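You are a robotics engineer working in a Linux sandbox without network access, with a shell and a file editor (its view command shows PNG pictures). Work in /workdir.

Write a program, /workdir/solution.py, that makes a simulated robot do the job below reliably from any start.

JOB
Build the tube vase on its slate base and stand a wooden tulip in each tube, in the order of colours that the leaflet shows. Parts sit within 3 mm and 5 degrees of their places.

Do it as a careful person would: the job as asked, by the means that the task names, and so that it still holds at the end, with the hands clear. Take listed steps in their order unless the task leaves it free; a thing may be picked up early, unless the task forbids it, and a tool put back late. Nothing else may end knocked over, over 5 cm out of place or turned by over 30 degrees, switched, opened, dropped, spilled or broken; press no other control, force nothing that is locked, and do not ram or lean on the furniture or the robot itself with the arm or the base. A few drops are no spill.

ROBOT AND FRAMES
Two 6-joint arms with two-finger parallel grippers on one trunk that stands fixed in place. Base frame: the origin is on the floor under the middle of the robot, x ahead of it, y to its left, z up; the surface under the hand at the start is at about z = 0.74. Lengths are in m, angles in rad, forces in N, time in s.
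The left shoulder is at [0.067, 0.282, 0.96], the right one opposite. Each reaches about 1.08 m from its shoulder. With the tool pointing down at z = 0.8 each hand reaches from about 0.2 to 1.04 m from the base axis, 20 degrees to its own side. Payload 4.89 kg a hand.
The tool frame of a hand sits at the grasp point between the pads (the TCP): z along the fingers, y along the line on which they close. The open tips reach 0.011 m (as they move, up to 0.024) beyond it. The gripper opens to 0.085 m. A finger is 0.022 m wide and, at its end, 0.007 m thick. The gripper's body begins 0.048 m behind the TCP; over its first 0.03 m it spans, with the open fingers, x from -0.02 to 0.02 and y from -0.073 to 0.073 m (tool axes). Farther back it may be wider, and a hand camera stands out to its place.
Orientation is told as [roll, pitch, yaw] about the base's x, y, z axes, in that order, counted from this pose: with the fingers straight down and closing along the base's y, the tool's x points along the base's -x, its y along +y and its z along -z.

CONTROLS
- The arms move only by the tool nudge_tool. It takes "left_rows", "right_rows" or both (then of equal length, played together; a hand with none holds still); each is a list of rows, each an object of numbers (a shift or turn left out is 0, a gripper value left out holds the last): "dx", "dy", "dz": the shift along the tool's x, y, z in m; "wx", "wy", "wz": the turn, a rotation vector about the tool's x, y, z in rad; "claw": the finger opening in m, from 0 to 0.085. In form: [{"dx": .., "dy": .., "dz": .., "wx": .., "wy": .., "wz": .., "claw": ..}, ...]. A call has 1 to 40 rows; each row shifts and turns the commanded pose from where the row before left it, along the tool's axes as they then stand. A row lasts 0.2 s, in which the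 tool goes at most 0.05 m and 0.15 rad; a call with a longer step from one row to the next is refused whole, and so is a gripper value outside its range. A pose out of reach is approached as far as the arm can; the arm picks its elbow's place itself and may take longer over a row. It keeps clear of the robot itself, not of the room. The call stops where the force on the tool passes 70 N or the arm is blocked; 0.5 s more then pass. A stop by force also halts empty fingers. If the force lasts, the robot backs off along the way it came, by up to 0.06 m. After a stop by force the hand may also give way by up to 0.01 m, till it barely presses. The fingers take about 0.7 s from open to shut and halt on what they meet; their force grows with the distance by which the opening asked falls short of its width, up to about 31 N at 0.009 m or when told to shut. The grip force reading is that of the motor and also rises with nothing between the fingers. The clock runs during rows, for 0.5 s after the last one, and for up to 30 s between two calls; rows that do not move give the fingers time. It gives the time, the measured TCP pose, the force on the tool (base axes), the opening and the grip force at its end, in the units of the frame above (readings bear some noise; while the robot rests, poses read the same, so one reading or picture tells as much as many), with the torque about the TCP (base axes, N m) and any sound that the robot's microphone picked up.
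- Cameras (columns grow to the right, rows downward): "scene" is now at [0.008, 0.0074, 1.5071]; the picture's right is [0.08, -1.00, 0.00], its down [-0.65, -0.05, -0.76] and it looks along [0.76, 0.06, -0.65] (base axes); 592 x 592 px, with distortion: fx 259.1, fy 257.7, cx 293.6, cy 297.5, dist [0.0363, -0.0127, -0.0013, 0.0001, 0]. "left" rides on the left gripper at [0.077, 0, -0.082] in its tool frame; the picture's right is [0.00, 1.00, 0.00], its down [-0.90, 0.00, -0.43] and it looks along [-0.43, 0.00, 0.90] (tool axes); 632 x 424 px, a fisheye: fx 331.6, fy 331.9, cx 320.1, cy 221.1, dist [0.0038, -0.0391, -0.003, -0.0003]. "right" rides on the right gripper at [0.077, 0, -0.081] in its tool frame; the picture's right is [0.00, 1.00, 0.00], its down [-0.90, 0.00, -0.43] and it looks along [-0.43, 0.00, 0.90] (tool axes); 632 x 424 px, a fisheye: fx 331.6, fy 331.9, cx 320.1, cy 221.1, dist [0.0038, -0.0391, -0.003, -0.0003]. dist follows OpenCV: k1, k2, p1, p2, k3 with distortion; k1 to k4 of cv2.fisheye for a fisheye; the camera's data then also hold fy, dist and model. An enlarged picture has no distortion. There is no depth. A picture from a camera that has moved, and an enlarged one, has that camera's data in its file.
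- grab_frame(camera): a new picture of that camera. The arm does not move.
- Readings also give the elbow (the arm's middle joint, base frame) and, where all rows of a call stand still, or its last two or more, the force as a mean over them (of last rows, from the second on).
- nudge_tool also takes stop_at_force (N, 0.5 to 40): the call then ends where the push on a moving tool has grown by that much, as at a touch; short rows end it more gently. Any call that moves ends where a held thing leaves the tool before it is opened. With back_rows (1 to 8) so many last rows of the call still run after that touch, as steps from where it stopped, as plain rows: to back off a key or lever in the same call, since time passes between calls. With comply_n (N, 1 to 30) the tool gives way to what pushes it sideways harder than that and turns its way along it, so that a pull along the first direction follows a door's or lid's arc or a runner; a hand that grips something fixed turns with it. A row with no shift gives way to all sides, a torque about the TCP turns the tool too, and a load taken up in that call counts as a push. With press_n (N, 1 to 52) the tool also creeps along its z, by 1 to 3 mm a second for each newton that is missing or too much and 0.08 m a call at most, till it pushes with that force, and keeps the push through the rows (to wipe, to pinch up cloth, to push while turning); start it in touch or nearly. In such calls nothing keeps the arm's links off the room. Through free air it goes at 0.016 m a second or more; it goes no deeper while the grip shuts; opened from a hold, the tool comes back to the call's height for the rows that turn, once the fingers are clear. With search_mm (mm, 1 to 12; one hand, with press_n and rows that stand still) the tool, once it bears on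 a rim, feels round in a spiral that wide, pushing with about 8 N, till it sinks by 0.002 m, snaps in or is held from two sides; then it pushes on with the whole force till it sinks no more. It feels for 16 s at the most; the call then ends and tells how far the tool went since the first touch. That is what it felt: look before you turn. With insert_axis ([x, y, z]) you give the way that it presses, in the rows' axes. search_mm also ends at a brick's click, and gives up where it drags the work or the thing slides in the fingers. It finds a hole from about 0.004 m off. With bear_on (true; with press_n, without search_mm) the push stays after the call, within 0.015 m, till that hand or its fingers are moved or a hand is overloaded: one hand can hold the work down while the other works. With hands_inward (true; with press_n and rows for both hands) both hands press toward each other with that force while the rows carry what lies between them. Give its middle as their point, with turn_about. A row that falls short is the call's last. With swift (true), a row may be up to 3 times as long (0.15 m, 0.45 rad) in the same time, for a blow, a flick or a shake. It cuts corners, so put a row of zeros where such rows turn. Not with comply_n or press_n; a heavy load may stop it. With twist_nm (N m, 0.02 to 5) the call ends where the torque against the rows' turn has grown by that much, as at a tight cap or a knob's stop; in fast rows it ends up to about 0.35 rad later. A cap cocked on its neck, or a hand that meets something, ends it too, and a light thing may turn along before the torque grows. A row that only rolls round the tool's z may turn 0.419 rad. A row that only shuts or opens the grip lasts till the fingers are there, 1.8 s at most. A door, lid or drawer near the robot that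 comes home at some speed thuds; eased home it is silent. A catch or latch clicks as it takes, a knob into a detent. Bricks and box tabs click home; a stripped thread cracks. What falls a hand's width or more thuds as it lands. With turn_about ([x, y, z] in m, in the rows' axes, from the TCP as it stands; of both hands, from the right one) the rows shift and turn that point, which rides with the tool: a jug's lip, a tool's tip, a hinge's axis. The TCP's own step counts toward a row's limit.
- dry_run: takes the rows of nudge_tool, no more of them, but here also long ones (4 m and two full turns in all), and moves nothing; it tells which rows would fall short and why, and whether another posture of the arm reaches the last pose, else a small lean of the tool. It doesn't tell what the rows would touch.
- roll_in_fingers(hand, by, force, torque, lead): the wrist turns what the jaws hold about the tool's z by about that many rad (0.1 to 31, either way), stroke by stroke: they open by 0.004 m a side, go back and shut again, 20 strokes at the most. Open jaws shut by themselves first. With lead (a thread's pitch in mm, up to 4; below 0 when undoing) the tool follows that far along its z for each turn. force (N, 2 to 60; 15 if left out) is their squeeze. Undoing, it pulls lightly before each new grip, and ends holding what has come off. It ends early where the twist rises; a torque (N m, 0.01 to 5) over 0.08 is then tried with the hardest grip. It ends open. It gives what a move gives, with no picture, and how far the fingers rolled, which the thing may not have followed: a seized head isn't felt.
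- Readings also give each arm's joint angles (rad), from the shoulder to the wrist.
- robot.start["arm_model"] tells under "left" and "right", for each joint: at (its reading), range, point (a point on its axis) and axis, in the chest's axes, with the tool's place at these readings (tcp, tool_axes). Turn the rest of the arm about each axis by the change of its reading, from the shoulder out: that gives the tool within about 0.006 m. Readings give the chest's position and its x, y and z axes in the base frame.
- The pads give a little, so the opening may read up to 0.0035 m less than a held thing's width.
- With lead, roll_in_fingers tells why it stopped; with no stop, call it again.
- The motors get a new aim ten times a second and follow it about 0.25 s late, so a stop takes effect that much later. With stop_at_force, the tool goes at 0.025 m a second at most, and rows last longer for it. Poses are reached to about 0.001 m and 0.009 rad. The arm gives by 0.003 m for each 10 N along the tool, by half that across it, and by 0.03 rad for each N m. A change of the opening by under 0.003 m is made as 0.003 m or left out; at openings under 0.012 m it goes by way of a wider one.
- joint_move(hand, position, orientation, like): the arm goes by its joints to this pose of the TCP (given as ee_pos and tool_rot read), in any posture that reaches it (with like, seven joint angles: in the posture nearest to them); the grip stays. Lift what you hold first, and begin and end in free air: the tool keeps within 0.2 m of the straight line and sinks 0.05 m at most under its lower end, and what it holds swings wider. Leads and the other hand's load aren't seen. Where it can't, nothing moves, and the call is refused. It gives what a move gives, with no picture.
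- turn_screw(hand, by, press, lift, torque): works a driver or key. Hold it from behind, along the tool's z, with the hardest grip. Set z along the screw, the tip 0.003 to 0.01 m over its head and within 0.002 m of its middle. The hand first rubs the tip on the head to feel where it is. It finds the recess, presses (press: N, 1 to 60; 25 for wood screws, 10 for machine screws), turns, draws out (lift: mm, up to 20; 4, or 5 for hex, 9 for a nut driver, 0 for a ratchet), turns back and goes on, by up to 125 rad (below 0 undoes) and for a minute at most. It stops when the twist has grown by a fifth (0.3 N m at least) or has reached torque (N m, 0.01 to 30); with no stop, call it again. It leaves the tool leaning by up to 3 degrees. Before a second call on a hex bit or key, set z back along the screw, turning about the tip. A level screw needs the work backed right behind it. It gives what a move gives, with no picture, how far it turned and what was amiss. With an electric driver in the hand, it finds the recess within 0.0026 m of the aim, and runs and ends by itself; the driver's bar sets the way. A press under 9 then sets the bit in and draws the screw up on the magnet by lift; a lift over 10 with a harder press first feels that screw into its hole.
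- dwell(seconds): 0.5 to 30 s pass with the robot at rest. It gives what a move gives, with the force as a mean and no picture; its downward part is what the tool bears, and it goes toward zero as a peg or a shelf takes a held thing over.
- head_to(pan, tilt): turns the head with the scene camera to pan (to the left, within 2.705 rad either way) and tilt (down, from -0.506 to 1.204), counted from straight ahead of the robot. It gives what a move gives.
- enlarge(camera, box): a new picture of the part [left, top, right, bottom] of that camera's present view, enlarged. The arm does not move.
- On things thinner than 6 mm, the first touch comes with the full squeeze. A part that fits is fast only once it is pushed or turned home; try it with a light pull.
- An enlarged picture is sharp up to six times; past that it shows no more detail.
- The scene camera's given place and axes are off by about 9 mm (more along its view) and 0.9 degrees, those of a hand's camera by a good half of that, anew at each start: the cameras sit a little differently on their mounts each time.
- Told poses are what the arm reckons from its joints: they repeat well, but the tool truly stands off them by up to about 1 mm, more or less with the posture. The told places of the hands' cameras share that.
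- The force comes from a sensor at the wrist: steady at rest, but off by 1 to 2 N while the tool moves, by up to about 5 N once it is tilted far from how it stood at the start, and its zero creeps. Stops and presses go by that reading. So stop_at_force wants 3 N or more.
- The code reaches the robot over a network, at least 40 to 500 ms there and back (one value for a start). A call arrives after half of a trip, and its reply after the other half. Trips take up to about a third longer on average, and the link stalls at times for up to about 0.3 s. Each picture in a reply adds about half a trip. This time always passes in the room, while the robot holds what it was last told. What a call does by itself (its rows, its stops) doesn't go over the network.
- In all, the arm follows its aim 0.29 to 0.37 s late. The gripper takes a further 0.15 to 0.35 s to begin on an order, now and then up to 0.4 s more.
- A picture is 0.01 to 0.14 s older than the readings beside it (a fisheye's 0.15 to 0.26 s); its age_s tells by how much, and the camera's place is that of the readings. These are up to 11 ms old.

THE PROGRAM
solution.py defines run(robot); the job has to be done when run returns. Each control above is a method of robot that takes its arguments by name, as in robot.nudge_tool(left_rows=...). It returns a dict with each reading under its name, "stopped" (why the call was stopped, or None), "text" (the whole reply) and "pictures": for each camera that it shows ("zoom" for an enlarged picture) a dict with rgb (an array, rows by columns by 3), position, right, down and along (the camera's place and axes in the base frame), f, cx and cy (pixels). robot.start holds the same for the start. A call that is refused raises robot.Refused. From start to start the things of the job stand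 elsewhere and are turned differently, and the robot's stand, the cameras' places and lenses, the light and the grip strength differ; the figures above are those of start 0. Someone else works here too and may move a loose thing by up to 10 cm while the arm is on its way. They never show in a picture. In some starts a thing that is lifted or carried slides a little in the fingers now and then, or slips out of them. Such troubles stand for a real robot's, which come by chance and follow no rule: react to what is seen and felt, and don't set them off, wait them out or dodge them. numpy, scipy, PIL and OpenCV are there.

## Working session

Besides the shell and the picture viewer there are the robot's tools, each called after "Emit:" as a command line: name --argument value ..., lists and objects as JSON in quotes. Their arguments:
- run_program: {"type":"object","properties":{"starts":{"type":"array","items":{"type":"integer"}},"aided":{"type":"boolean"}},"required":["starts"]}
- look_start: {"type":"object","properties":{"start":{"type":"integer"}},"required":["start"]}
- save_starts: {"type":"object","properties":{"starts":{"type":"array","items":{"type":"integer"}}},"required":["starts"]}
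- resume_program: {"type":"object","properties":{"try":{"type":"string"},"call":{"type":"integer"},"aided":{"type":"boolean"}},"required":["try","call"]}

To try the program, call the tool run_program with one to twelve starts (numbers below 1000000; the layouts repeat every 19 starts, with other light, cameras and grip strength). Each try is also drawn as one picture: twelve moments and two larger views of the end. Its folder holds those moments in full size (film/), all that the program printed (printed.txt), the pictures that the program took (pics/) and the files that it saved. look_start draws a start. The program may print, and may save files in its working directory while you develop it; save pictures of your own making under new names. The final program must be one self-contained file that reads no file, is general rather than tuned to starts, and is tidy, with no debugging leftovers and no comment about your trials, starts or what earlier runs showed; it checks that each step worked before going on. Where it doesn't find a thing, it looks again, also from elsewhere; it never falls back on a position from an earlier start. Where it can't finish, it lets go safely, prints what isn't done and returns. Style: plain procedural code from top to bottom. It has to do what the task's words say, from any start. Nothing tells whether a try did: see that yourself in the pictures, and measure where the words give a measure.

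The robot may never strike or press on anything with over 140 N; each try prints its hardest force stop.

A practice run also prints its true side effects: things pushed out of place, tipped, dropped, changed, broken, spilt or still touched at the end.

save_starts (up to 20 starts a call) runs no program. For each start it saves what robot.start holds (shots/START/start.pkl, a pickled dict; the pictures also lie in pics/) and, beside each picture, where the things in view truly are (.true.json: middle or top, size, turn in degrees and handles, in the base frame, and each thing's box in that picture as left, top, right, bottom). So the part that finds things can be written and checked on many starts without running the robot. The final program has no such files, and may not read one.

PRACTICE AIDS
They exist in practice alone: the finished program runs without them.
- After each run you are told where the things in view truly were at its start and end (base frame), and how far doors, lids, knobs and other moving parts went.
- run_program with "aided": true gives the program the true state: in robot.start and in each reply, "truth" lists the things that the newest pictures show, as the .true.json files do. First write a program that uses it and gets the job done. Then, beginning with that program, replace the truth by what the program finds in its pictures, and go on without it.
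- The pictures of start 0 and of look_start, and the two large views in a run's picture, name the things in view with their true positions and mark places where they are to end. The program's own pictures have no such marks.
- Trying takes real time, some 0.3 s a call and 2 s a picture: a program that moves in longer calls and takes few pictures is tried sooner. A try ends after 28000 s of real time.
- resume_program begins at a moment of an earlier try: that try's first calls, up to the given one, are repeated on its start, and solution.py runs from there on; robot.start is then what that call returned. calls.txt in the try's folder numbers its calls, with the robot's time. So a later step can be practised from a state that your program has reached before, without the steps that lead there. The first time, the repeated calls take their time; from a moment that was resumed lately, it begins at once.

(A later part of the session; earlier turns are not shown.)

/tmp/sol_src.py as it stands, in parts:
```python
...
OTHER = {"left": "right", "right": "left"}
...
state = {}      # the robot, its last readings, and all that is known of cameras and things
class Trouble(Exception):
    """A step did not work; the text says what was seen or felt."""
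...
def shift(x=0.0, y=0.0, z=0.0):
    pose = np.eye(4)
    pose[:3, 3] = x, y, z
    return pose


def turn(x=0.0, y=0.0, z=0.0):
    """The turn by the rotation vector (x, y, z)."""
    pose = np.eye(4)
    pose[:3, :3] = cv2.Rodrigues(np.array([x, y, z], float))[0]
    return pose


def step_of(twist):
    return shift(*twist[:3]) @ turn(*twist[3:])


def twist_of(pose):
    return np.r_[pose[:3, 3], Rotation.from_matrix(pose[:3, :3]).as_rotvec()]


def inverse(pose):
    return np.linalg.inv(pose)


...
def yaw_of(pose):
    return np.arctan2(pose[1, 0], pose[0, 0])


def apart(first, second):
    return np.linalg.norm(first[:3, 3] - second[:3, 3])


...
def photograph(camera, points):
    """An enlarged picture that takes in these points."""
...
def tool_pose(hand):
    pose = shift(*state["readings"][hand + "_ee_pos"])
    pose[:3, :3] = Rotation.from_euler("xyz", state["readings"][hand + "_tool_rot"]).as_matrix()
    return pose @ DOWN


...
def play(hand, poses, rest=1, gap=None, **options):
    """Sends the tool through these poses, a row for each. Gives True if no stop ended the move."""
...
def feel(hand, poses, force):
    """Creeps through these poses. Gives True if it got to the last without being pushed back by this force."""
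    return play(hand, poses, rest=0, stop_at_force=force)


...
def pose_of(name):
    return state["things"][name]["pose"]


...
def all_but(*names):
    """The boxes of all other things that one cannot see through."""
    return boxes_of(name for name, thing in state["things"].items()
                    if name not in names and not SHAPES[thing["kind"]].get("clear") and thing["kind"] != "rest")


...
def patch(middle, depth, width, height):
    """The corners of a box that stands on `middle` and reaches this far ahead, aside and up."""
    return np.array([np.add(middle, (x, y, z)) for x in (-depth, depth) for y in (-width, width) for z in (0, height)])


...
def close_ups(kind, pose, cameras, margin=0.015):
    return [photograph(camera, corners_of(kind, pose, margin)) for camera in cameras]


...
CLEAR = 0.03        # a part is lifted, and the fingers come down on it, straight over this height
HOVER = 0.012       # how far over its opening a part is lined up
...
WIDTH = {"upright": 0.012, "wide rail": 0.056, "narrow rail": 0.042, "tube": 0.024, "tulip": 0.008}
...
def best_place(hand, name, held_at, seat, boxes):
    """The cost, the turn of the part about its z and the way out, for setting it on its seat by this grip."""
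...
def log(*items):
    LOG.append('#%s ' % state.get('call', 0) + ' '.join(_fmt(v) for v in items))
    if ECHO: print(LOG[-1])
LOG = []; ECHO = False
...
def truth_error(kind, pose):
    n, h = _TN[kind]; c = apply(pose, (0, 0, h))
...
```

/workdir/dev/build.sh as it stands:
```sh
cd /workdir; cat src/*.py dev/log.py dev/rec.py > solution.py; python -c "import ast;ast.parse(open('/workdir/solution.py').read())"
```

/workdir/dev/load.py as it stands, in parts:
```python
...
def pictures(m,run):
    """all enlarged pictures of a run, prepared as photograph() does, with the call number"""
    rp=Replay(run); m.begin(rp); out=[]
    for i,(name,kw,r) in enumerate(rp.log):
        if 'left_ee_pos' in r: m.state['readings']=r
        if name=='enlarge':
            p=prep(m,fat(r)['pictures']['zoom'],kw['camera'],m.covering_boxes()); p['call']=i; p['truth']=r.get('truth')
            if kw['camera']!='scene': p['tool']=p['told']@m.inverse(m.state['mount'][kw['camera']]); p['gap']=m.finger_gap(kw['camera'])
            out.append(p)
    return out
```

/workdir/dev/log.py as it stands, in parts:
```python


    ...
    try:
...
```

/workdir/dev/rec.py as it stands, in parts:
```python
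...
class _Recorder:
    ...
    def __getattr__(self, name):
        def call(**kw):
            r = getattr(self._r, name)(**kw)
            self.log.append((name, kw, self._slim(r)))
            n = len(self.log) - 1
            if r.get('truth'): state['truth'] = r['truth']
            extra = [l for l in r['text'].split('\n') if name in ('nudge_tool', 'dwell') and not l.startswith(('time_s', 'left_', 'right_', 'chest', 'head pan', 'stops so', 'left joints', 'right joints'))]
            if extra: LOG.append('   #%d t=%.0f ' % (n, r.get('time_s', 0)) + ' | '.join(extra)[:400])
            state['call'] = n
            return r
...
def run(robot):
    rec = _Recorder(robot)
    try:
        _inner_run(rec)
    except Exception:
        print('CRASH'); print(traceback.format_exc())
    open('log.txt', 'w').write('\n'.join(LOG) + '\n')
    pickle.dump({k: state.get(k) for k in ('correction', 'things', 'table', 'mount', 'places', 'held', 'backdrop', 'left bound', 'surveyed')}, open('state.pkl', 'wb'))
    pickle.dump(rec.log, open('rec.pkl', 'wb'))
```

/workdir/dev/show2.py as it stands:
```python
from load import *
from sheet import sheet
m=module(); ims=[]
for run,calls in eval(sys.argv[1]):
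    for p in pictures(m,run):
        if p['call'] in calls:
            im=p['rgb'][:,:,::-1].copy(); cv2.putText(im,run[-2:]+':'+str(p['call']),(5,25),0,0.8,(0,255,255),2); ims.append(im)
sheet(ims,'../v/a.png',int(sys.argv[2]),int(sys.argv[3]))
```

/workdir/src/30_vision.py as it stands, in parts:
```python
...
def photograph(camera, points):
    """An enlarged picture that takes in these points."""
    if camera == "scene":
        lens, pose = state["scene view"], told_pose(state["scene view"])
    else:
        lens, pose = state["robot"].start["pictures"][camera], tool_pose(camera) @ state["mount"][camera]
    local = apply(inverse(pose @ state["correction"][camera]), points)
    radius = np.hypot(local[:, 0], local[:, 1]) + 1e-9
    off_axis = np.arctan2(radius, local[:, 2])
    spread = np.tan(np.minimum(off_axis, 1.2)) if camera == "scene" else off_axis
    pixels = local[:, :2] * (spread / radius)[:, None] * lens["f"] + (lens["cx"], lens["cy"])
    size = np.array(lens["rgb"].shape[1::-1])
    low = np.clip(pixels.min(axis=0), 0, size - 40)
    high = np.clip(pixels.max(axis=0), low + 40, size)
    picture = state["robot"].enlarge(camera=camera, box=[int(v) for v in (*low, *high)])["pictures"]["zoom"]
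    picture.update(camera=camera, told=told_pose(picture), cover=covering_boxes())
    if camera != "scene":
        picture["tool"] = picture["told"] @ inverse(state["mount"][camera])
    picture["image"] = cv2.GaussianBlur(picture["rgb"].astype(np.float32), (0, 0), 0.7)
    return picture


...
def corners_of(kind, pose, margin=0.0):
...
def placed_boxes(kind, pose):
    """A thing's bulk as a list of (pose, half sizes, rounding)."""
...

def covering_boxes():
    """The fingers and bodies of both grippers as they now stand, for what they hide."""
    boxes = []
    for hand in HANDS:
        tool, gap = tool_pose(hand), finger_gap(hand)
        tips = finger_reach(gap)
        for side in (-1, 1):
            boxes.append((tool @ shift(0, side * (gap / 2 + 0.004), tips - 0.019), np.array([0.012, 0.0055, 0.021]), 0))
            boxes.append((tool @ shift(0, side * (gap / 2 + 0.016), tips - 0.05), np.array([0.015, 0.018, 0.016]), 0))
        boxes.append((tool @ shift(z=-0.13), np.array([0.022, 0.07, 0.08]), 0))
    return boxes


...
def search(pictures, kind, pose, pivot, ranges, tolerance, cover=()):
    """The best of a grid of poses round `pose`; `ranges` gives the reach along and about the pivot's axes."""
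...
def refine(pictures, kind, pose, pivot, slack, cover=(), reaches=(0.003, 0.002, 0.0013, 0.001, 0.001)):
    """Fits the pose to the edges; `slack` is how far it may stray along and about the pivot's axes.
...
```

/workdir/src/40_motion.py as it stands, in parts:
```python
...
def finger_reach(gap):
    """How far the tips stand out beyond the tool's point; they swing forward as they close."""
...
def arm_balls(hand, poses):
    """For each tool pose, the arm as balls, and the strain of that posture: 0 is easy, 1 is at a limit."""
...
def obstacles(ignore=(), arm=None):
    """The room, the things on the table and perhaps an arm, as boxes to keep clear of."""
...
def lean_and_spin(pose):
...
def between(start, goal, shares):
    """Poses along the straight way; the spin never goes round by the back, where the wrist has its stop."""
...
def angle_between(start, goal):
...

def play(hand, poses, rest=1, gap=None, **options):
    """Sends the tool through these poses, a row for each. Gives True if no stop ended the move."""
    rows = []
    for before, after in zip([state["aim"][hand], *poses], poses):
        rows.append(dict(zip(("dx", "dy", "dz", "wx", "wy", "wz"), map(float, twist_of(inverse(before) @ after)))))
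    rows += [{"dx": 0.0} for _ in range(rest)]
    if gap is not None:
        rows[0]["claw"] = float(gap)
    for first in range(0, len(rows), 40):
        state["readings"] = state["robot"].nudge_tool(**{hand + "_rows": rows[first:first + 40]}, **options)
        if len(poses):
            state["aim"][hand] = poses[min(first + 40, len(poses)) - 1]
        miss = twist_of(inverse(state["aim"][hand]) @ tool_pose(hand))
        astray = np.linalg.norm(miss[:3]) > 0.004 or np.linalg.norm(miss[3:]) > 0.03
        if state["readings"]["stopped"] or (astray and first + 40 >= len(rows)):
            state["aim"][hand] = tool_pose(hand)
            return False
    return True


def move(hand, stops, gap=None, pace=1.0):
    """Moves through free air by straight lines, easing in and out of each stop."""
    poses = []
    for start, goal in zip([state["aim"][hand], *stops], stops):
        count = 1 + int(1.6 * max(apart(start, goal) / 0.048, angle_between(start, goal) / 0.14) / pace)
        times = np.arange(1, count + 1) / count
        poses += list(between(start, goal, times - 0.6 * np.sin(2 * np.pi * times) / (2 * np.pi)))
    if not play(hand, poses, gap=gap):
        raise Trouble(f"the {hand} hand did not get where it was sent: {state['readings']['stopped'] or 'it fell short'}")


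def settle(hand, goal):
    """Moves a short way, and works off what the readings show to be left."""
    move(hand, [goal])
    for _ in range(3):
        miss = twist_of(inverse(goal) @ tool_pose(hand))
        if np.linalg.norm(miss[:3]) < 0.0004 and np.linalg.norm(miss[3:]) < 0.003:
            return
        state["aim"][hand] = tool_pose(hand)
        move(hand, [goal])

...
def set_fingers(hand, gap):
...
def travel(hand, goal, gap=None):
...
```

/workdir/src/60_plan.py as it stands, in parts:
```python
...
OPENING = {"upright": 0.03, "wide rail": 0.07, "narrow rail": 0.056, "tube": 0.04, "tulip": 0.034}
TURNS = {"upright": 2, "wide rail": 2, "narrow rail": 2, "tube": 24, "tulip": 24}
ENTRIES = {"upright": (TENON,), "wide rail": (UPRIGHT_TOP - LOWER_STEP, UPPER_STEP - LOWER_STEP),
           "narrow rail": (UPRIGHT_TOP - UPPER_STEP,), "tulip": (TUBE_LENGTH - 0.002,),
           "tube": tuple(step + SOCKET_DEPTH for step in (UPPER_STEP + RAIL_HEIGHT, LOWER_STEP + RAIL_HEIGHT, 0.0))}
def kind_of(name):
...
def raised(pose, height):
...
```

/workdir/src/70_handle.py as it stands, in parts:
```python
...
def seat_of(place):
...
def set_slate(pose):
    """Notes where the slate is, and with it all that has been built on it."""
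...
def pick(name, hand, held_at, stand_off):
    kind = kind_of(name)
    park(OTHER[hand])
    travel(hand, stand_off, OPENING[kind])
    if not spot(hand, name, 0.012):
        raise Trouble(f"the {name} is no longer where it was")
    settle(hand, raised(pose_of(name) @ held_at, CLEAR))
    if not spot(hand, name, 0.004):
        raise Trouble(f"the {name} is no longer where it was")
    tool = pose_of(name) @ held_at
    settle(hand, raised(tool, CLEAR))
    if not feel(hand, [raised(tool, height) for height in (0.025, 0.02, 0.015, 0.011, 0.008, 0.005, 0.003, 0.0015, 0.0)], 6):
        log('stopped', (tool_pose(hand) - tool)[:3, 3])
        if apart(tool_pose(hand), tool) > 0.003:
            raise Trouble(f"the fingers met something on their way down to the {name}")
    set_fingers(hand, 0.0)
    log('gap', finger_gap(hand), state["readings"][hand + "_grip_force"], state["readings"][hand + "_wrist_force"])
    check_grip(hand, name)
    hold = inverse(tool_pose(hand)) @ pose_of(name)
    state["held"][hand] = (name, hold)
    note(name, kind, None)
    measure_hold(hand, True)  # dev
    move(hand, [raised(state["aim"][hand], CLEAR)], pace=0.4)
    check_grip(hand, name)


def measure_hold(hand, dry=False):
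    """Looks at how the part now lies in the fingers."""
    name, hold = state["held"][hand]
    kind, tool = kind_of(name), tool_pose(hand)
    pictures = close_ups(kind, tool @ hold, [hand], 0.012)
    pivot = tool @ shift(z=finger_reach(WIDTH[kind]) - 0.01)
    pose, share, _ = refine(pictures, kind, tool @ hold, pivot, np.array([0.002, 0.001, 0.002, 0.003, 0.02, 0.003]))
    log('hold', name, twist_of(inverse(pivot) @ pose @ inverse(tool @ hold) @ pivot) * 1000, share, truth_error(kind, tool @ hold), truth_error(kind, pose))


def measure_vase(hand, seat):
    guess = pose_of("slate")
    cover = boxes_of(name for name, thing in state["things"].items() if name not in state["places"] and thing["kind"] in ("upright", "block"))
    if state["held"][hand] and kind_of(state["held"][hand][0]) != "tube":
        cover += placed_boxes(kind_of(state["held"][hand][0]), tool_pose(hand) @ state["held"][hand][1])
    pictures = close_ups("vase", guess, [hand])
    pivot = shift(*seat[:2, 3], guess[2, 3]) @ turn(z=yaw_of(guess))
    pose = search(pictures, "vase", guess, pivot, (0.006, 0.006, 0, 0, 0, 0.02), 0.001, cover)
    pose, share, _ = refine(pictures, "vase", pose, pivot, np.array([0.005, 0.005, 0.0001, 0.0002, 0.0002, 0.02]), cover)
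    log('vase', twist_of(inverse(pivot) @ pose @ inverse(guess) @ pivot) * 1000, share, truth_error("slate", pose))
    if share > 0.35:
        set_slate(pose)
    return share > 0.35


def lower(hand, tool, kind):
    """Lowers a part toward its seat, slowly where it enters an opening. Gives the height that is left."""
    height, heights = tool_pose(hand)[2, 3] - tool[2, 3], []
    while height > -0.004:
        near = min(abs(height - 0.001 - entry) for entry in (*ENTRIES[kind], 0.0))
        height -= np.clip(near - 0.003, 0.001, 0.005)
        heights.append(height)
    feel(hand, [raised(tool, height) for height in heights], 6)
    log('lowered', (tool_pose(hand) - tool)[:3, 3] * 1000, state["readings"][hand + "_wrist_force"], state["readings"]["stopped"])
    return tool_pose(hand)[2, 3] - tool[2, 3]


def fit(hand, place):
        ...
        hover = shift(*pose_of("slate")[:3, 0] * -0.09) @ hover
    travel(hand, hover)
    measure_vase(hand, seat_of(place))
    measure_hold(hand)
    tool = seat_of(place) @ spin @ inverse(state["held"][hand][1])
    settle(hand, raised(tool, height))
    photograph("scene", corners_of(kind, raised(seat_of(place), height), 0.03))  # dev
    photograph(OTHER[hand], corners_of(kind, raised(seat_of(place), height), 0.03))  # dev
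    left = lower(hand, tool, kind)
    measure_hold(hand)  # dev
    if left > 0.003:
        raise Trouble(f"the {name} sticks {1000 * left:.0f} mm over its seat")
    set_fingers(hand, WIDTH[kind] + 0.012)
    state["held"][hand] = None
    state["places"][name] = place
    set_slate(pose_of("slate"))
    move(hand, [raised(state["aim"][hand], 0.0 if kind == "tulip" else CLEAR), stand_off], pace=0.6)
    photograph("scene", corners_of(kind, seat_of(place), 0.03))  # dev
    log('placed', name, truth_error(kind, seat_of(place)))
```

```bash
cd /workdir; for s in 0 21; do echo == $s; sed -n '/colours/,$p' runs/008_start$s/log.txt | head -70; done
```

```text
== 0
#61 colours [[89 9 7] [162 156 140] [160 118 16] [125 37 6] [30 7 35]] [0 2 4 1 3] [0.3165 0.2664 0.2165 0.3668 0.4171]
#61 plan 0.02553 (second upright right) ([0.0008 -0.4995 0] 0.001683)
#63 spot second upright [0.523 0.6751 -0.0007 -0.0026 0.002 18.82] 0.9188 E(-1.0 1.9 1.4 tilt 0)
#68 spot second upright [0.4008 -0.5364 -0.0035 -0.013 -0.0007 -20.34] 0.9312 E(-0.6 1.3 1.4 tilt 0)
#74 gap 0.0121 30.6 [0.1 -0.7 -0.6]
#75 hold second upright [0.2928 0.9759 0.0584 2.1 -2.451 -0.2311] 0.9395 E(-0.6 0.3 0.4 tilt 0) E(-0.7 1.2 0.2 tilt 0)
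#76 place 0.02426 ([0.0479 -0.4992 0] 0.09542)
#78 vase [0.0045 -0.1299 -0.0167 -0.0005 0.013 2.024] 0.7658 E(-0.4 1.3 -0.1 tilt 0)
#79 hold second upright [-0.0116 0.9777 -0.2356 1.116 -2.119 1.305] 0.9506 E(-0.6 0.5 0.3 tilt 0) E(-0.7 1.5 0.5 tilt 0)
   #86 t=143 stopped in row 20 (right hand): the force on the tool changed by as much as was asked; the commanded pose now lies on the row's line, as far along as the tool got
#86 lowered [0.4349 -0.5176 1.129] [1.6 -1.6 0.4] stopped in row 20 (right hand): the force on the tool changed by as much as was asked; the commanded pose now lies on the row's line, as far along as the tool got
#87 hold second upright [-0.1657 1.356 0.3021 0.6725 -1.688 -0.1923] 0.9316 E(-0.3 0.0 0.5 tilt 0) E(-0.0 1.4 0.3 tilt 0)
#90 placed second upright E(-0.5 1.6 0.4 tilt 0)
#90 plan 0.01015 (first upright right) ([0.0015 -0.4998 0] 0.00352)
#92 spot first upright [0.0341 0.6576 -0.0035 0.0007 0.002 23.85] 0.927 E(-1.3 1.8 1.5 tilt 0)
#94 spot first upright [0.5358 -0.3116 -0.0036 -0.006 0.0015 -21.05] 0.9311 E(-0.8 1.5 1.5 tilt 0)
#100 gap 0.0121 30.3 [0.5 0 -0.8]
#101 hold first upright [-0.4296 0.3441 0.7958 1.068 2.574 -0.4519] 0.9107 E(-0.8 1.5 0.5 tilt 0) E(-0.1 1.8 -0.0 tilt 0)
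#102 place 0.005549 ([0.0476 -0.4898 0] 0.09629)
#104 vase [-0.4893 0.7473 -0.0174 0.0036 0.0153 -3.005] 0.7532 E(-0.6 2.0 -0.1 tilt 0)
#105 hold first upright [-0.3467 0.783 0.4521 2.525 0.7045 0.1229] 0.9525 E(-1.0 1.3 0.6 tilt 0) E(-0.5 2.0 0.3 tilt 0)
   #112 t=176 stopped in row 11 (right hand): the force on the tool changed by as much as was asked; the commanded pose now lies on the row's line, as far along as the tool got
#112 lowered [-0.6186 -0.672 11.81] [0.6 -1.5 0.2] stopped in row 11 (right hand): the force on the tool changed by as much as was asked; the commanded pose now lies on the row's line, as far along as the tool got
#113 hold first upright [-0.1181 0.5206 0.1973 2.787 0.8357 0.2165] 0.9417 E(-1.1 0.9 0.2 tilt 0) E(-1.0 1.4 0.1 tilt 0)
== 21
#61 colours [[64 6 5] [82 20 3] [120 85 7] [119 41 129] [120 115 102]] [0 2 3 4 1] [0.3156 0.366 0.2154 0.4159 0.2654]
#61 plan 0.04015 (second upright right) ([0.0215 -0.4995 0] 0.04462)
#63 spot second upright [0.6902 0.3609 -0.0063 0.0019 -0.0045 20.85] 0.9506 E(0.6 0.1 0.4 tilt 0)
#68 spot second upright [0.0784 -0.2818 -0.0061 -0.0034 -0.002 -21.6] 0.8739 E(0.7 -0.2 0.4 tilt 0)
#74 gap 0.0121 43.6 [-0.5 0.1 1.3]
#75 hold second upright [0.096 -0.1387 0.4628 0.5613 4.965 -0.3771] 0.9593 E(0.7 -0.2 -0.6 tilt 0) E(0.7 -0.3 -1.0 tilt 0)
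#76 place 0.0392 ([-0.008 -0.503 0] -0.0302)
#78 vase [0.3364 -0.157 -0.01 -0.0075 0.0201 -0.0064] 0.8208 E(1.3 0.2 -1.0 tilt 0)
#79 hold second upright [-0.0672 0.0851 0.085 -0.7935 1.99 0.588] 0.9785 E(0.5 -0.6 -0.9 tilt 0) E(0.5 -0.5 -0.9 tilt 0)
   #86 t=163 stopped in row 20 (right hand): the force on the tool changed by as much as was asked; the commanded pose now lies on the row's line, as far along as the tool got
#86 lowered [0.1337 0.1006 0.8064] [0 0 1.7] stopped in row 20 (right hand): the force on the tool changed by as much as was asked; the commanded pose now lies on the row's line, as far along as the tool got
#87 hold second upright [0.1472 0.2606 0.3493 -1.349 0.4618 1.162] 0.9666 E(0.7 -0.1 -0.7 tilt 0) E(0.7 0.2 -1.0 tilt 0)
#90 placed second upright E(0.6 0.1 -0.5 tilt 0)
#90 plan 0.04364 (first upright right) ([0.0224 -0.5015 0] 0.04913)
#92 spot first upright [0.4995 0.1429 -0.0029 0.0045 0.0005 0.6185] 0.8686 E(-0.0 -0.2 0.5 tilt 0)
#97 spot first upright [0.1613 -0.3905 -0.0058 0.0011 0.0003 -8.907] 0.8624 E(0.2 -0.6 0.5 tilt 0)
#103 gap 0.0121 43.4 [0 0.4 1.8]
#104 hold first upright [0.0994 0.1194 0.5574 1.044 -0.0792 -0.7142] 0.9429 E(0.2 -0.6 -0.5 tilt 0) E(0.4 -0.5 -1.0 tilt 0)
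#105 place 0.01506 ([-0.0174 -0.4997 0] -0.03375)
#107 vase [-0.5791 0.3149 0.0206 0.0306 0.0263 -2.037] 0.84 E(1.0 0.5 -0.9 tilt 0)
#108 hold first upright [0.0072 0.837 0.8249 0.7683 3.97 -0.4263] 0.9696 E(0.4 -1.1 -0.2 tilt 0) E(0.7 -0.3 -1.0 tilt 0)
   #113 t=201 stopped in row 11 (right hand): the force on the tool changed by as much as was asked; the commanded pose now lies on the row's line, as far along as the tool got
#113 lowered [0.0814 0.0554 12.06] [-0.2 0.6 1.8] stopped in row 11 (right hand): the force on the tool changed by as much as was asked; the commanded pose now lies on the row's line, as far along as the tool got
#114 hold first upright [-0.0141 0.7749 0.3831 0.5407 1.452 -0.257] 0.9786 E(0.5 -0.8 -0.4 tilt 0) E(0.7 -0.0 -0.7 tilt 0)
```

```bash
cd /workdir/dev; python show2.py "[('008_start21',[92,104,107,108,111,112])]" 3 560
```

```text
(no output)
```

View /workdir/v/a.png

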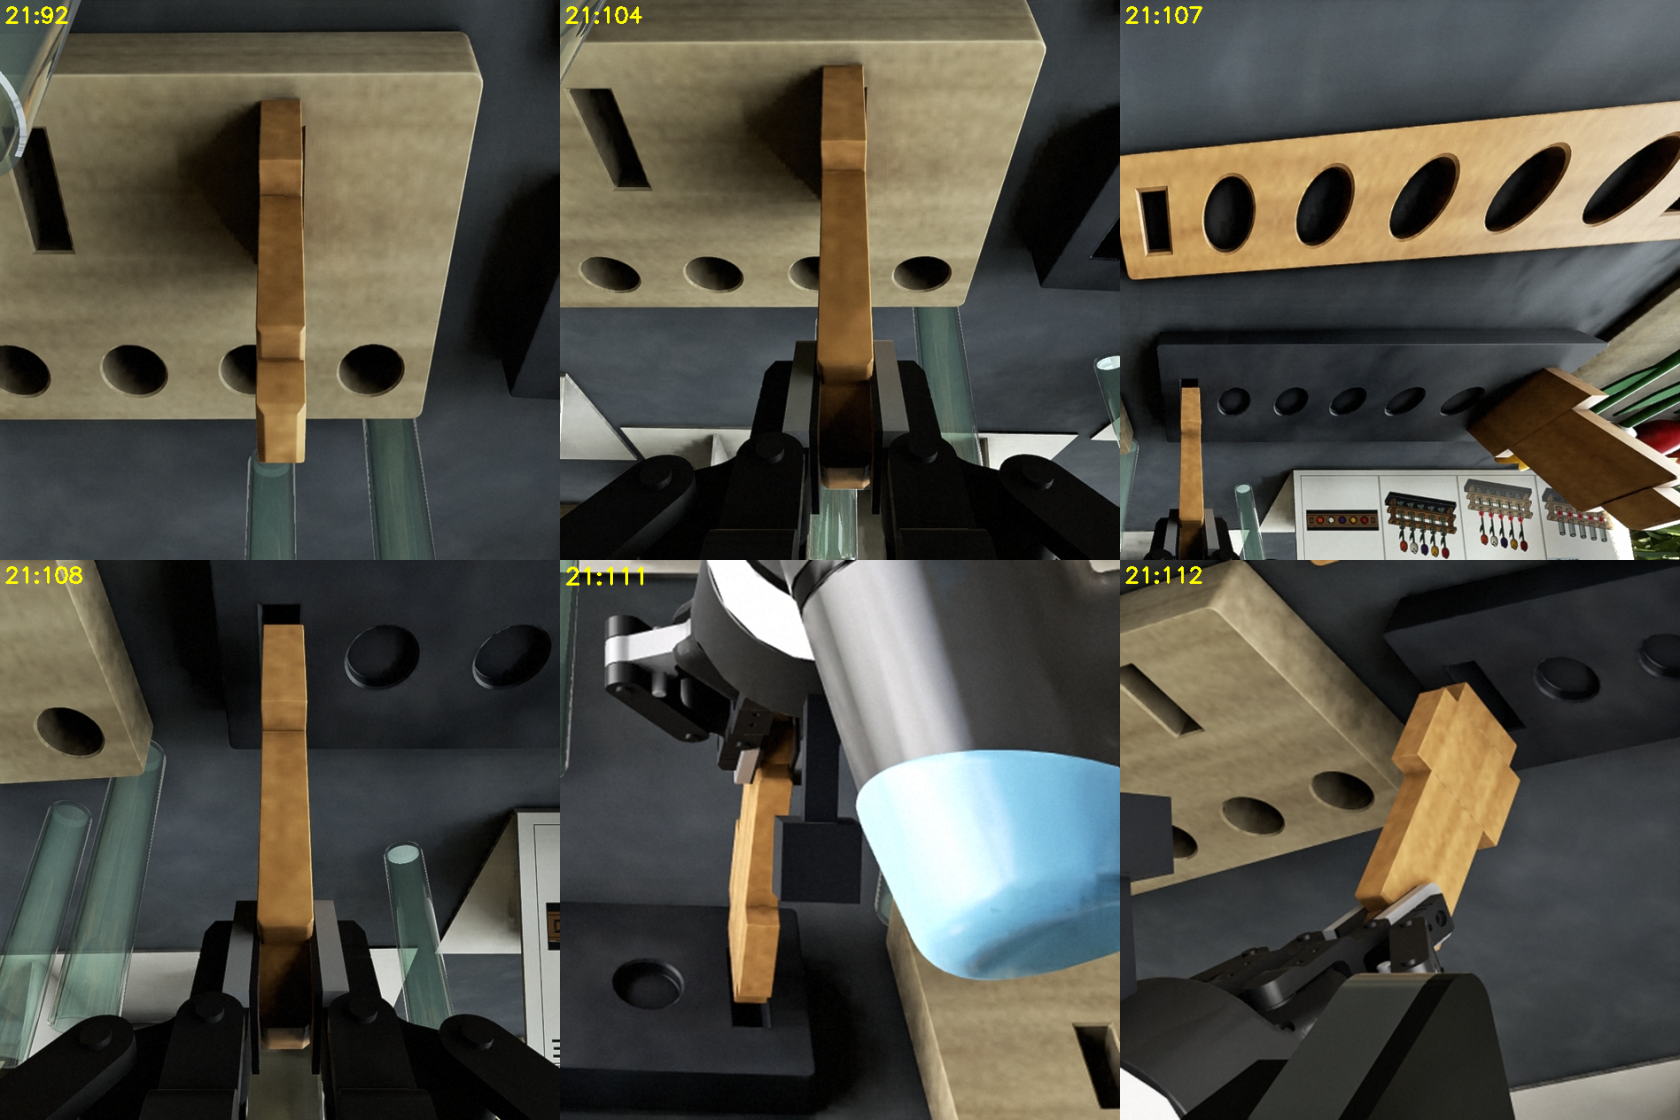

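```bash
cd /workdir; python - <<'EOF'
s=open('src/70_handle.py').read()
s=s.replace('''    hold = inverse(tool_pose(hand)) @ pose_of(name)
    state["held"][hand] = (name, hold)
''','''    slip = twist_of(inverse(tool_pose(hand)) @ tool)
    state["held"][hand] = (name, step_of(slip * (1, 0, 1, 0, 1, 0)) @ inverse(held_at))
''')
s=s.replace('''    measure_hold(hand, True)  # dev
''','')
s=s.replace('def measure_hold(hand, dry=False):','def measure_hold(hand, extra=()):')
s=s.replace('''    pictures = close_ups(kind, tool @ hold, [hand], 0.012)
''','''    pictures = close_ups(kind, tool @ hold, [hand], 0.012) + list(extra)
''')
s=s.replace('''truth_error(kind, tool @ hold), truth_error(kind, pose))
''','''truth_error(kind, tool @ hold), truth_error(kind, pose))
    if share > 0.35:
        state["held"][hand] = (name, inverse(tool) @ pose)
''')
s=s.replace('''    pictures = close_ups("vase", guess, [hand])
''','''    pictures = close_ups("vase", guess, [hand])
    if kind_of(state["held"][hand][0]) in ("upright", "tube"):
        pictures.append(photograph(hand, patch(seat[:3, 3], 0.055, 0.06, ENTRIES[kind_of(state["held"][hand][0])][0])))
''')
a=s.index('def lower'); b=s.index('def fit')
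s=s[:a]+'''def lower(hand, level, kind):
    """Lowers the tool toward this level, slowly where the part enters an opening. Gives the height that is left."""
    start = state["aim"][hand]
    height, poses = start[2, 3] - level, []
    while height > -0.005:
        near = min(abs(height - 0.001 - entry) for entry in (*ENTRIES[kind], 0.0))
        height -= np.clip(near - 0.003, 0.001, 0.005)
        poses.append(raised(start, level + height - start[2, 3]))
    feel(hand, poses, PUSH[kind])
    log('lowered', (tool_pose(hand)[:2, 3] - start[:2, 3]) * 1000, (tool_pose(hand)[2, 3] - level) * 1000, state["readings"][hand + "_wrist_force"], bool(state["readings"]["stopped"]))
    return tool_pose(hand)[2, 3] - level


def feel_round(hand, kind):
    """Feels for the opening in a small spiral while the part bears on its rim."""
    before = tool_pose(hand)
    play(hand, [], rest=5, press_n=PUSH[kind], search_mm=3.0, insert_axis=[float(v) for v in -before[2, :3]])
    state["aim"][hand] = tool_pose(hand)
    log('searched', (tool_pose(hand) - before)[:3, 3] * 1000, state["readings"][hand + "_wrist_force"])


'''+s[b:]
s=s.replace('''    left = lower(hand, tool, kind)
    measure_hold(hand)  # dev
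''','''    left = lower(hand, tool[2, 3], kind)
    for _ in range(3):
        if left > 0.003:
            feel_round(hand, kind)
            left = lower(hand, tool[2, 3], kind) if tool_pose(hand)[2, 3] - tool[2, 3] > 0.001 else 0.0
''')
open('src/70_handle.py','w').write(s)
s=open('src/60_plan.py').read()
s=s.replace('TURNS = {','PUSH = {"upright": 14, "wide rail": 14, "narrow rail": 14, "tube": 10, "tulip": 4}\nTURNS = {')
open('src/60_plan.py','w').write(s)
s=open('dev/rec.py').read()
s=s.replace("""        print('CRASH'); print(traceback.format_exc())""","""        LOG.append(traceback.format_exc()); print('CRASH', traceback.format_exc().strip().split('\\n')[-1])""")
s=s.replace("if extra: LOG","extra = [l.replace('the force on the tool changed by as much as was asked; the commanded pose now lies on the row\\'s line, as far along as the tool got', 'force') for l in extra]\n            if extra: LOG")
open('dev/rec.py','w').write(s)
EOF
sh dev/build.sh
```

```text
(no output)
```

Emit:
run_program --starts '[0,21]' --aided true

```text
start 0: the program ran to its end; ended at 197 s after 94 calls; force stops 0; side effects: none; picture: runs/009_start0/film.png
truly, at the start (base frame, m): slate base middle [0.812, -0.001, 0.752], turned -85.0 degrees; oak upright middle [0.733, -0.255, 0.822], turned -90.0 degrees; oak upright middle [0.733, -0.335, 0.822], turned -90.0 degrees; wide rail middle [0.582, -0.011, 0.746], turned -79.0 degrees; narrow rail middle [0.69, -0.01, 0.746], turned -91.0 degrees; glass tube middle [0.928, -0.416, 0.809], turned 147.0 degrees; wooden tulip middle [0.706, 0.317, 0.77], turned -89.0 degrees; glass tube middle [0.567, -0.292, 0.809], turned -15.0 degrees; wooden tulip middle [0.708, 0.217, 0.77], turned -89.0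 degrees; glass tube middle [0.964, -0.171, 0.809], turned 4.0 degrees; wooden tulip middle [0.704, 0.417, 0.77], turned -89.0 degrees; glass tube middle [1.011, -0.11, 0.809], turned 21.0 degrees; wooden tulip middle [0.707, 0.267, 0.77], turned -89.0 degrees; glass tube middle [0.909, -0.313, 0.809], turned 136.0 degrees; wooden tulip middle [0.705, 0.367, 0.77], turned -89.0 degrees; tulip rest middle [0.704, 0.318, 0.756], turned -89.0 degrees
truly, at the end (base frame, m): slate base middle [0.812, -0.001, 0.752], turned -85.0 degrees; oak upright middle [0.733, -0.255, 0.822], turned -90.0 degrees; oak upright middle [0.799, 0.132, 0.814], turned -85.0 degrees; wide rail middle [0.582, -0.011, 0.746], turned -79.0 degrees; narrow rail middle [0.69, -0.01, 0.746], turned -91.0 degrees; glass tube middle [0.928, -0.416, 0.809], turned 147.0 degrees; wooden tulip middle [0.706, 0.317, 0.77], turned -89.0 degrees; glass tube middle [0.567, -0.292, 0.809], turned -15.0 degrees; wooden tulip middle [0.708, 0.217, 0.77], turned -89.0 degrees; glass tube middle [0.964, -0.171, 0.809], turned 4.0 degrees; wooden tulip middle [0.704, 0.417, 0.77], turned -89.0 degrees; glass tube middle [1.011, -0.11, 0.809], turned 21.0 degrees; wooden tulip middle [0.707, 0.267, 0.77], turned -89.0 degrees; glass tube middle [0.909, -0.313, 0.809], turned 136.0 degrees; wooden tulip middle [0.705, 0.367, 0.77], turned -89.0 degrees; leaflet middle [1.015, 0.225, 0.873], turned -94.0 degrees
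CRASH <run_path>.Trouble: the right hand did not get where it was sent: it fell short

start 21: the program ran to its end; ended at 167 s after 88 calls; force stops 0; side effects: none; picture: runs/009_start21/film.png
truly, at the start (base frame, m): slate base middle [0.773, 0.011, 0.752], turned -92.0 degrees; oak upright middle [0.723, -0.248, 0.822], turned -87.0 degrees; oak upright middle [0.726, -0.328, 0.822], turned -87.0 degrees; wide rail middle [0.567, -0.069, 0.746], turned -80.0 degrees; narrow rail middle [0.668, -0.002, 0.746], turned -89.0 degrees; glass tube middle [0.653, -0.309, 0.809], turned -15.0 degrees; wooden tulip middle [0.723, 0.316, 0.77], turned -89.0 degrees; glass tube middle [0.925, -0.05, 0.809], turned 76.0 degrees; wooden tulip middle [0.725, 0.216, 0.77], turned -89.0 degrees; glass tube middle [0.835, -0.194, 0.809], turned -58.0 degrees; wooden tulip middle [0.722, 0.416, 0.77], turned -89.0 degrees; glass tube middle [0.582, -0.278, 0.809], turned 120.0 degrees; wooden tulip middle [0.724, 0.266, 0.77], turned -89.0 degrees; glass tube middle [0.879, -0.247, 0.809], turned -127.0 degrees; wooden tulip middle [0.723, 0.366, 0.77], turned -89.0 degrees; tulip rest middle [0.721, 0.317, 0.756], turned -89.0 degrees
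truly, at the end (base frame, m): slate base middle [0.773, 0.011, 0.752], turned -92.0 degrees; oak upright middle [0.723, -0.248, 0.822], turned -87.0 degrees; oak upright middle [0.778, 0.145, 0.814], turned -92.0 degrees; wide rail middle [0.567, -0.069, 0.746], turned -80.0 degrees; narrow rail middle [0.668, -0.002, 0.746], turned -89.0 degrees; glass tube middle [0.653, -0.309, 0.809], turned -15.0 degrees; wooden tulip middle [0.723, 0.316, 0.77], turned -89.0 degrees; glass tube middle [0.925, -0.05, 0.809], turned 76.0 degrees; wooden tulip middle [0.725, 0.216, 0.77], turned -89.0 degrees; glass tube middle [0.835, -0.194, 0.809], turned -58.0 degrees; wooden tulip middle [0.722, 0.416, 0.77], turned -89.0 degrees; glass tube middle [0.582, -0.278, 0.809], turned 120.0 degrees; wooden tulip middle [0.724, 0.266, 0.77], turned -89.0 degrees; glass tube middle [0.879, -0.247, 0.809], turned -127.0 degrees; wooden tulip middle [0.723, 0.366, 0.77], turned -89.0 degrees; leaflet middle [0.988, 0.214, 0.873], turned -92.0 degrees
CRASH <run_path>.Trouble: the right hand did not get where it was sent: it fell short
```

```bash
cd /workdir; for s in 0 21; do echo == $s; sed -n '/colours/,$p' runs/009_start$s/log.txt | grep -v -E "spot|: force$| place " | cut -c1-330 | head -70; done
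```

```text
== 0
#61 colours [[88 8 7] [164 160 142] [129 39 6] [27 7 33] [165 123 17]] [0 4 3 1 2] [0.3167 0.2665 0.3669 0.4171 0.2166]
#61 plan 0.02557 (second upright right) ([0.0005 -0.4995 0] 0.0009251)
#74 gap 0.0121 30.9 [0.3 -1.1 -0.8]
#78 vase [0.1506 -0.0071 -0.0678 0.0146 0.0306 0.3548] 0.8167 E(-0.6 1.3 0.1 tilt 0)
#79 hold second upright [1.995 0.664 1.105 -0.5717 0.1934 1.636] 0.8856 E(-0.9 0.1 7.0 tilt 1) E(-2.2 0.7 5.1 tilt 1)
#86 lowered [-0.0285 0.1706] 17.75 [1.3 -0.4 1.2] True
   #87 t=158 the right tool went since the first touch: [0.0013, -0.0003, -0.0018]
#87 searched [1 -0.3 -1.9] [-0.9 0.1 5.5]
#88 lowered [0.6 -0.8] 15.55 [0.5 0.4 0.8] True
   #89 t=178 the right tool went since the first touch: [-0.0016, -0.0009, -0.0014]
#89 searched [-0.9 -1 -1.2] [1.6 0.8 7.4]
#90 lowered [0.1 0.1] 14.35 [0.4 -0.1 0.8] True
   #91 t=190 the right tool went since the first touch: [-0.0008, -0.0004, -0.0129] | stopped in row 5 (right hand): it sank and bears again, or is held from two sides; the commanded pose is now the measured one
#91 searched [-1 -0.3 -12.9] [-0.1 -0.6 0.3]
#92 lowered [-0.1 0.3] 1.353 [-0.2 -0.9 10.6] False
Traceback (most recent call last):
  File "solution.py", line 1374, in run
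    _inner_run(rec)
    ~~~~~~~~~~^^^^^
  File "solution.py", line 1319, in run
    fit(hand, place)
    ~~~^^^^^^^^^^^^^
  File "solution.py", line 1299, in fit
    move(hand, [raised(state["aim"][hand], 0.0 if kind == "tulip" else CLEAR), stand_off], pace=0.6)
    ~~~~^^^^^^^^^^^^^^^^^^^^^^^^^^^^^^^^^^^^^^^^^^^^^^^^^^^^^^^^^^^^^^^^^^^^^^^^^^^^^^^^^^^^^^^^^^^^
  File "solution.py", line 616, in move
    raise Trouble(f"the {hand} hand did not get where it was sent: {state['readings']['stopped'] or 'it fell short'}")
<run_path>.Trouble: the right hand did not get where it was sent: it fell short

== 21
#61 colours [[65 6 5] [77 17 2] [125 88 8] [128 122 109] [117 40 128]] [0 2 4 3 1] [0.3156 0.366 0.2155 0.2654 0.4159]
#61 plan 0.04016 (second upright right) ([0.0213 -0.4994 0] 0.04453)
#74 gap 0.0121 44.1 [-0.3 0 1.3]
#78 vase [0.7811 -0.2587 -0.0273 -0.0139 0.018 -1.633] 0.8108 E(1.4 0.1 -0.9 tilt 0)
#79 hold second upright [-0.443 -0.0631 0.4363 0.6633 0.2869 -0.6164] 0.9599 E(-0.0 -0.3 0.0 tilt 1) E(0.6 -0.5 -0.1 tilt 1)
#86 lowered [-0.1415 0.3992] 0.5373 [-1.3 -0.7 12.5] False
Traceback (most recent call last):
  File "solution.py", line 1374, in run
    _inner_run(rec)
    ~~~~~~~~~~^^^^^
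  File "solution.py", line 1319, in run
    fit(hand, place)
    ~~~^^^^^^^^^^^^^
  File "solution.py", line 1299, in fit
    move(hand, [raised(state["aim"][hand], 0.0 if kind == "tulip" else CLEAR), stand_off], pace=0.6)
    ~~~~^^^^^^^^^^^^^^^^^^^^^^^^^^^^^^^^^^^^^^^^^^^^^^^^^^^^^^^^^^^^^^^^^^^^^^^^^^^^^^^^^^^^^^^^^^^^
  File "solution.py", line 616, in move
    raise Trouble(f"the {hand} hand did not get where it was sent: {state['readings']['stopped'] or 'it fell short'}")
<run_path>.Trouble: the right hand did not get where it was sent: it fell short
```

```bash
cd /workdir; python - <<'EOF'
s=open('src/40_motion.py').read()
a=s.index('def play'); b=s.index('def feel')
s=s[:a]+'''def play(hand, poses, rest=1, gap=None, **options):
    """Sends the tool through these poses, a row for each. Gives True if no stop ended the move."""
    rows = []
    for before, after in zip([state["aim"][hand], *poses], poses):
        rows.append(dict(zip(("dx", "dy", "dz", "wx", "wy", "wz"), map(float, twist_of(inverse(before) @ after)))))
    rows += [{"dx": 0.0} for _ in range(rest)]
    if gap is not None:
        rows[0]["claw"] = float(gap)
    for first in range(0, len(rows), 40):
        state["readings"] = state["robot"].nudge_tool(**{hand + "_rows": rows[first:first + 40]}, **options)
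        if state["readings"]["stopped"]:
            state["aim"][hand] = tool_pose(hand)
            return False
    if len(poses):
        state["aim"][hand] = poses[-1]
    return True


def miss_of(hand, goal):
    miss = twist_of(inverse(goal) @ tool_pose(hand))
    return np.linalg.norm(miss[:3]), np.linalg.norm(miss[3:])


def move(hand, stops, gap=None, pace=1.0):
    """Moves through free air by straight lines, easing in and out of each stop."""
    poses = []
    for start, goal in zip([state["aim"][hand], *stops], stops):
        count = 1 + int(1.6 * max(apart(start, goal) / 0.048, angle_between(start, goal) / 0.14) / pace)
        times = np.arange(1, count + 1) / count
        poses += list(between(start, goal, times - 0.6 * np.sin(2 * np.pi * times) / (2 * np.pi)))
    if not play(hand, poses, gap=gap):
        raise Trouble(f"the {hand} hand was stopped: {state['readings']['stopped']}")
    distance, angle = miss_of(hand, stops[-1])
    if distance > 0.003 or angle > 0.02:
        state["aim"][hand] = tool_pose(hand)
        log('astray', distance, angle)
    if distance > 0.015 or angle > 0.08:
        raise Trouble(f"the {hand} hand fell short of where it was sent")


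def settle(hand, goal):
    """Moves a short way, and works off what the readings show to be left."""
    for attempt in range(4):
        move(hand, [goal], pace=0.6)
        distance, angle = miss_of(hand, goal)
        if distance < 0.0004 and angle < 0.003:
            return
        if attempt < 3:
            state["aim"][hand] = tool_pose(hand)


'''+s[b:]
open('src/40_motion.py','w').write(s)

s=open('src/30_vision.py').read()
s=s.replace('cover=covering_boxes())','cover=covering_boxes(camera))')
s=s.replace('''def covering_boxes():
    """The fingers and bodies of both grippers as they now stand, for what they hide."""''','''def covering_boxes(camera):
    """Both grippers and arms as they now stand, for what they hide from this camera."""''')
s=s.replace('''        boxes.append((tool @ shift(z=-0.13), np.array([0.022, 0.07, 0.08]), 0))
''','''        boxes.append((tool @ shift(z=-0.075), np.array([0.02, 0.045 + gap / 3, 0.026]), 0))
        if hand != camera:
            boxes.append((tool @ shift(z=-0.16), np.array([0.0, 0.0, 0.075]), 0.05))
            boxes.append((tool @ shift(0.07, 0, -0.097), np.array([0.035, 0.018, 0.022]), 0))
            boxes += [(shift(*ball[:3]), np.full(3, 0.048), 0) for ball in arm_balls(hand, tool[None])[0][0]]
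''')
open('src/30_vision.py','w').write(s)
s=open('dev/load.py').read()
s=s.replace("m.covering_boxes())","m.covering_boxes(kw['camera']))")
open('dev/load.py','w').write(s)

s=open('src/70_handle.py').read()
a=s.index('def measure_hold'); b=s.index('def lower')
s=s[:a]+'''def held_pose(hand):
    return tool_pose(hand) @ state["held"][hand][1]


def measure_vase(hand, seat):
    """Looks where the vase stands, with the camera of the hand that is about to add to it."""
    guess, kind = pose_of("slate"), kind_of(state["held"][hand][0])
    cover = all_but("slate", *state["places"]) + ([] if kind == "tube" else placed_boxes(kind, held_pose(hand)))
    pictures = close_ups("vase", guess, [hand])
    if kind in ("upright", "tube"):
        pictures.append(photograph(hand, patch(seat[:3, 3], 0.055, 0.06, ENTRIES[kind][0])))
    pivot = shift(*seat[:2, 3], guess[2, 3]) @ turn(z=yaw_of(guess))
    pose = search(pictures, "vase", guess, pivot, (0.006, 0.006, 0, 0, 0, 0.02), 0.001, cover)
    pose, share, _ = refine(pictures, "vase", pose, pivot, np.array([0.005, 0.005, 0.0001, 0.0002, 0.0002, 0.02]), cover)
    log('vase', twist_of(inverse(pivot) @ pose @ inverse(guess) @ pivot) * 1000, share, truth_error("slate", pose))
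    if share > 0.35:
        set_slate(pose)
    return share > 0.35


def side_view(camera, hand, seat):
    """A picture of the held part and its seat from another camera, set straight by the vase that it shows."""
    kind, slate = kind_of(state["held"][hand][0]), pose_of("slate")
    picture = photograph(camera, np.vstack([corners_of(kind, held_pose(hand), 0.025), patch(seat[:3, 3], 0.05, 0.06, -0.02)]))
    cover = all_but("slate", *state["places"]) + ([] if kind == "tube" else placed_boxes(kind, held_pose(hand)))
    pose, share, _ = refine([picture], "vase", slate, seat, np.array([0.001, 0.001, 0.001, 0.0002, 0.0002, 0.001]), cover)
    log('  side', camera, (pose @ inverse(slate) @ seat - seat)[:3, 3] * 1000, share)
    if share > 0.35:
        picture["told"] = slate @ inverse(pose) @ picture["told"]
    return picture


def measure_hold(hand, seat):
    """Looks at how the part now lies in the fingers, in which it may have slid and turned."""
    name, hold = state["held"][hand]
    kind, tool, cover = kind_of(name), tool_pose(hand), all_but(name)
    pictures = close_ups(kind, tool @ hold, [hand], 0.02) + [side_view(camera, hand, seat) for camera in (OTHER[hand], "scene")]
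    pivot = tool @ shift(z=finger_reach(WIDTH[kind]) - 0.01)
    pose = search(pictures, kind, tool @ hold, pivot, (0.015, 0, 0.015, 0, 0.15, 0), 0.001, cover)
    pose, share, _ = refine(pictures, kind, pose, pivot, np.array([0.002, 0.001, 0.002, 0.003, 0.02, 0.003]), cover)
    log('hold', name, twist_of(inverse(pivot) @ pose @ inverse(tool @ hold) @ pivot) * 1000, share, truth_error(kind, tool @ hold), truth_error(kind, pose))
    if share > 0.3:
        state["held"][hand] = (name, inverse(tool) @ pose)


'''+s[b:]
s=s.replace('while height > -0.005:','while height > -0.004:')
a=s.index('def fit')
s=s[:a]+'''def insert(hand, place, spin):
    """Lines the held part up over its seat and lowers it. Gives True once it sits there."""
    kind = kind_of(state["held"][hand][0])
    height = ENTRIES[kind][0] + HOVER
    hover = raised(seat_of(place) @ spin @ inverse(state["held"][hand][1]), height)
    if kind not in ("upright", "tube"):
        hover = shift(*pose_of("slate")[:3, 0] * -0.09) @ hover
    travel(hand, hover)
    if kind != "tulip":
        measure_vase(hand, seat_of(place))
    seat = seat_of(place)
    measure_hold(hand, seat)
    tool = seat @ spin @ inverse(state["held"][hand][1])
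    settle(hand, raised(tool, height))
    left = lower(hand, tool[2, 3], kind)
    for _ in range(2):
        if left > 0.002:
            measure_hold(hand, seat)
            left = held_pose(hand)[2, 3] - seat[2, 3]
        if left > 0.002:
            feel_round(hand, kind)
            left = lower(hand, tool_pose(hand)[2, 3] - held_pose(hand)[2, 3] + seat[2, 3], kind)
    if left > 0.002:
        move(hand, [raised(state["aim"][hand], height - left + 0.005)], pace=0.3)
    return left <= 0.002


def fit(hand, place):
    name, hold = state["held"][hand]
    kind = kind_of(name)
    cost, spin, stand_off = best_place(hand, name, inverse(hold), seat_of(place), obstacles())
    if spin is None:
        raise Trouble(f"the {name} cannot be brought to its place as it is held")
    log('place', cost, lean_and_spin(seat_of(place) @ spin @ inverse(hold)))
    if not any(insert(hand, place, spin) for _ in range(3)):
        raise Trouble(f"the {name} does not go down to its seat")
    set_fingers(hand, WIDTH[kind] + 0.012)
    state["held"][hand] = None
    state["places"][name] = place
    set_slate(pose_of("slate"))
    move(hand, [raised(state["aim"][hand], 0.0 if kind == "tulip" else CLEAR), stand_off], pace=0.6)
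    photograph("scene", corners_of(kind, seat_of(place), 0.03))  # dev
    log('placed', name, truth_error(kind, seat_of(place)))

'''
open('src/70_handle.py','w').write(s)
EOF
sh dev/build.sh
```

```text
(no output)
```

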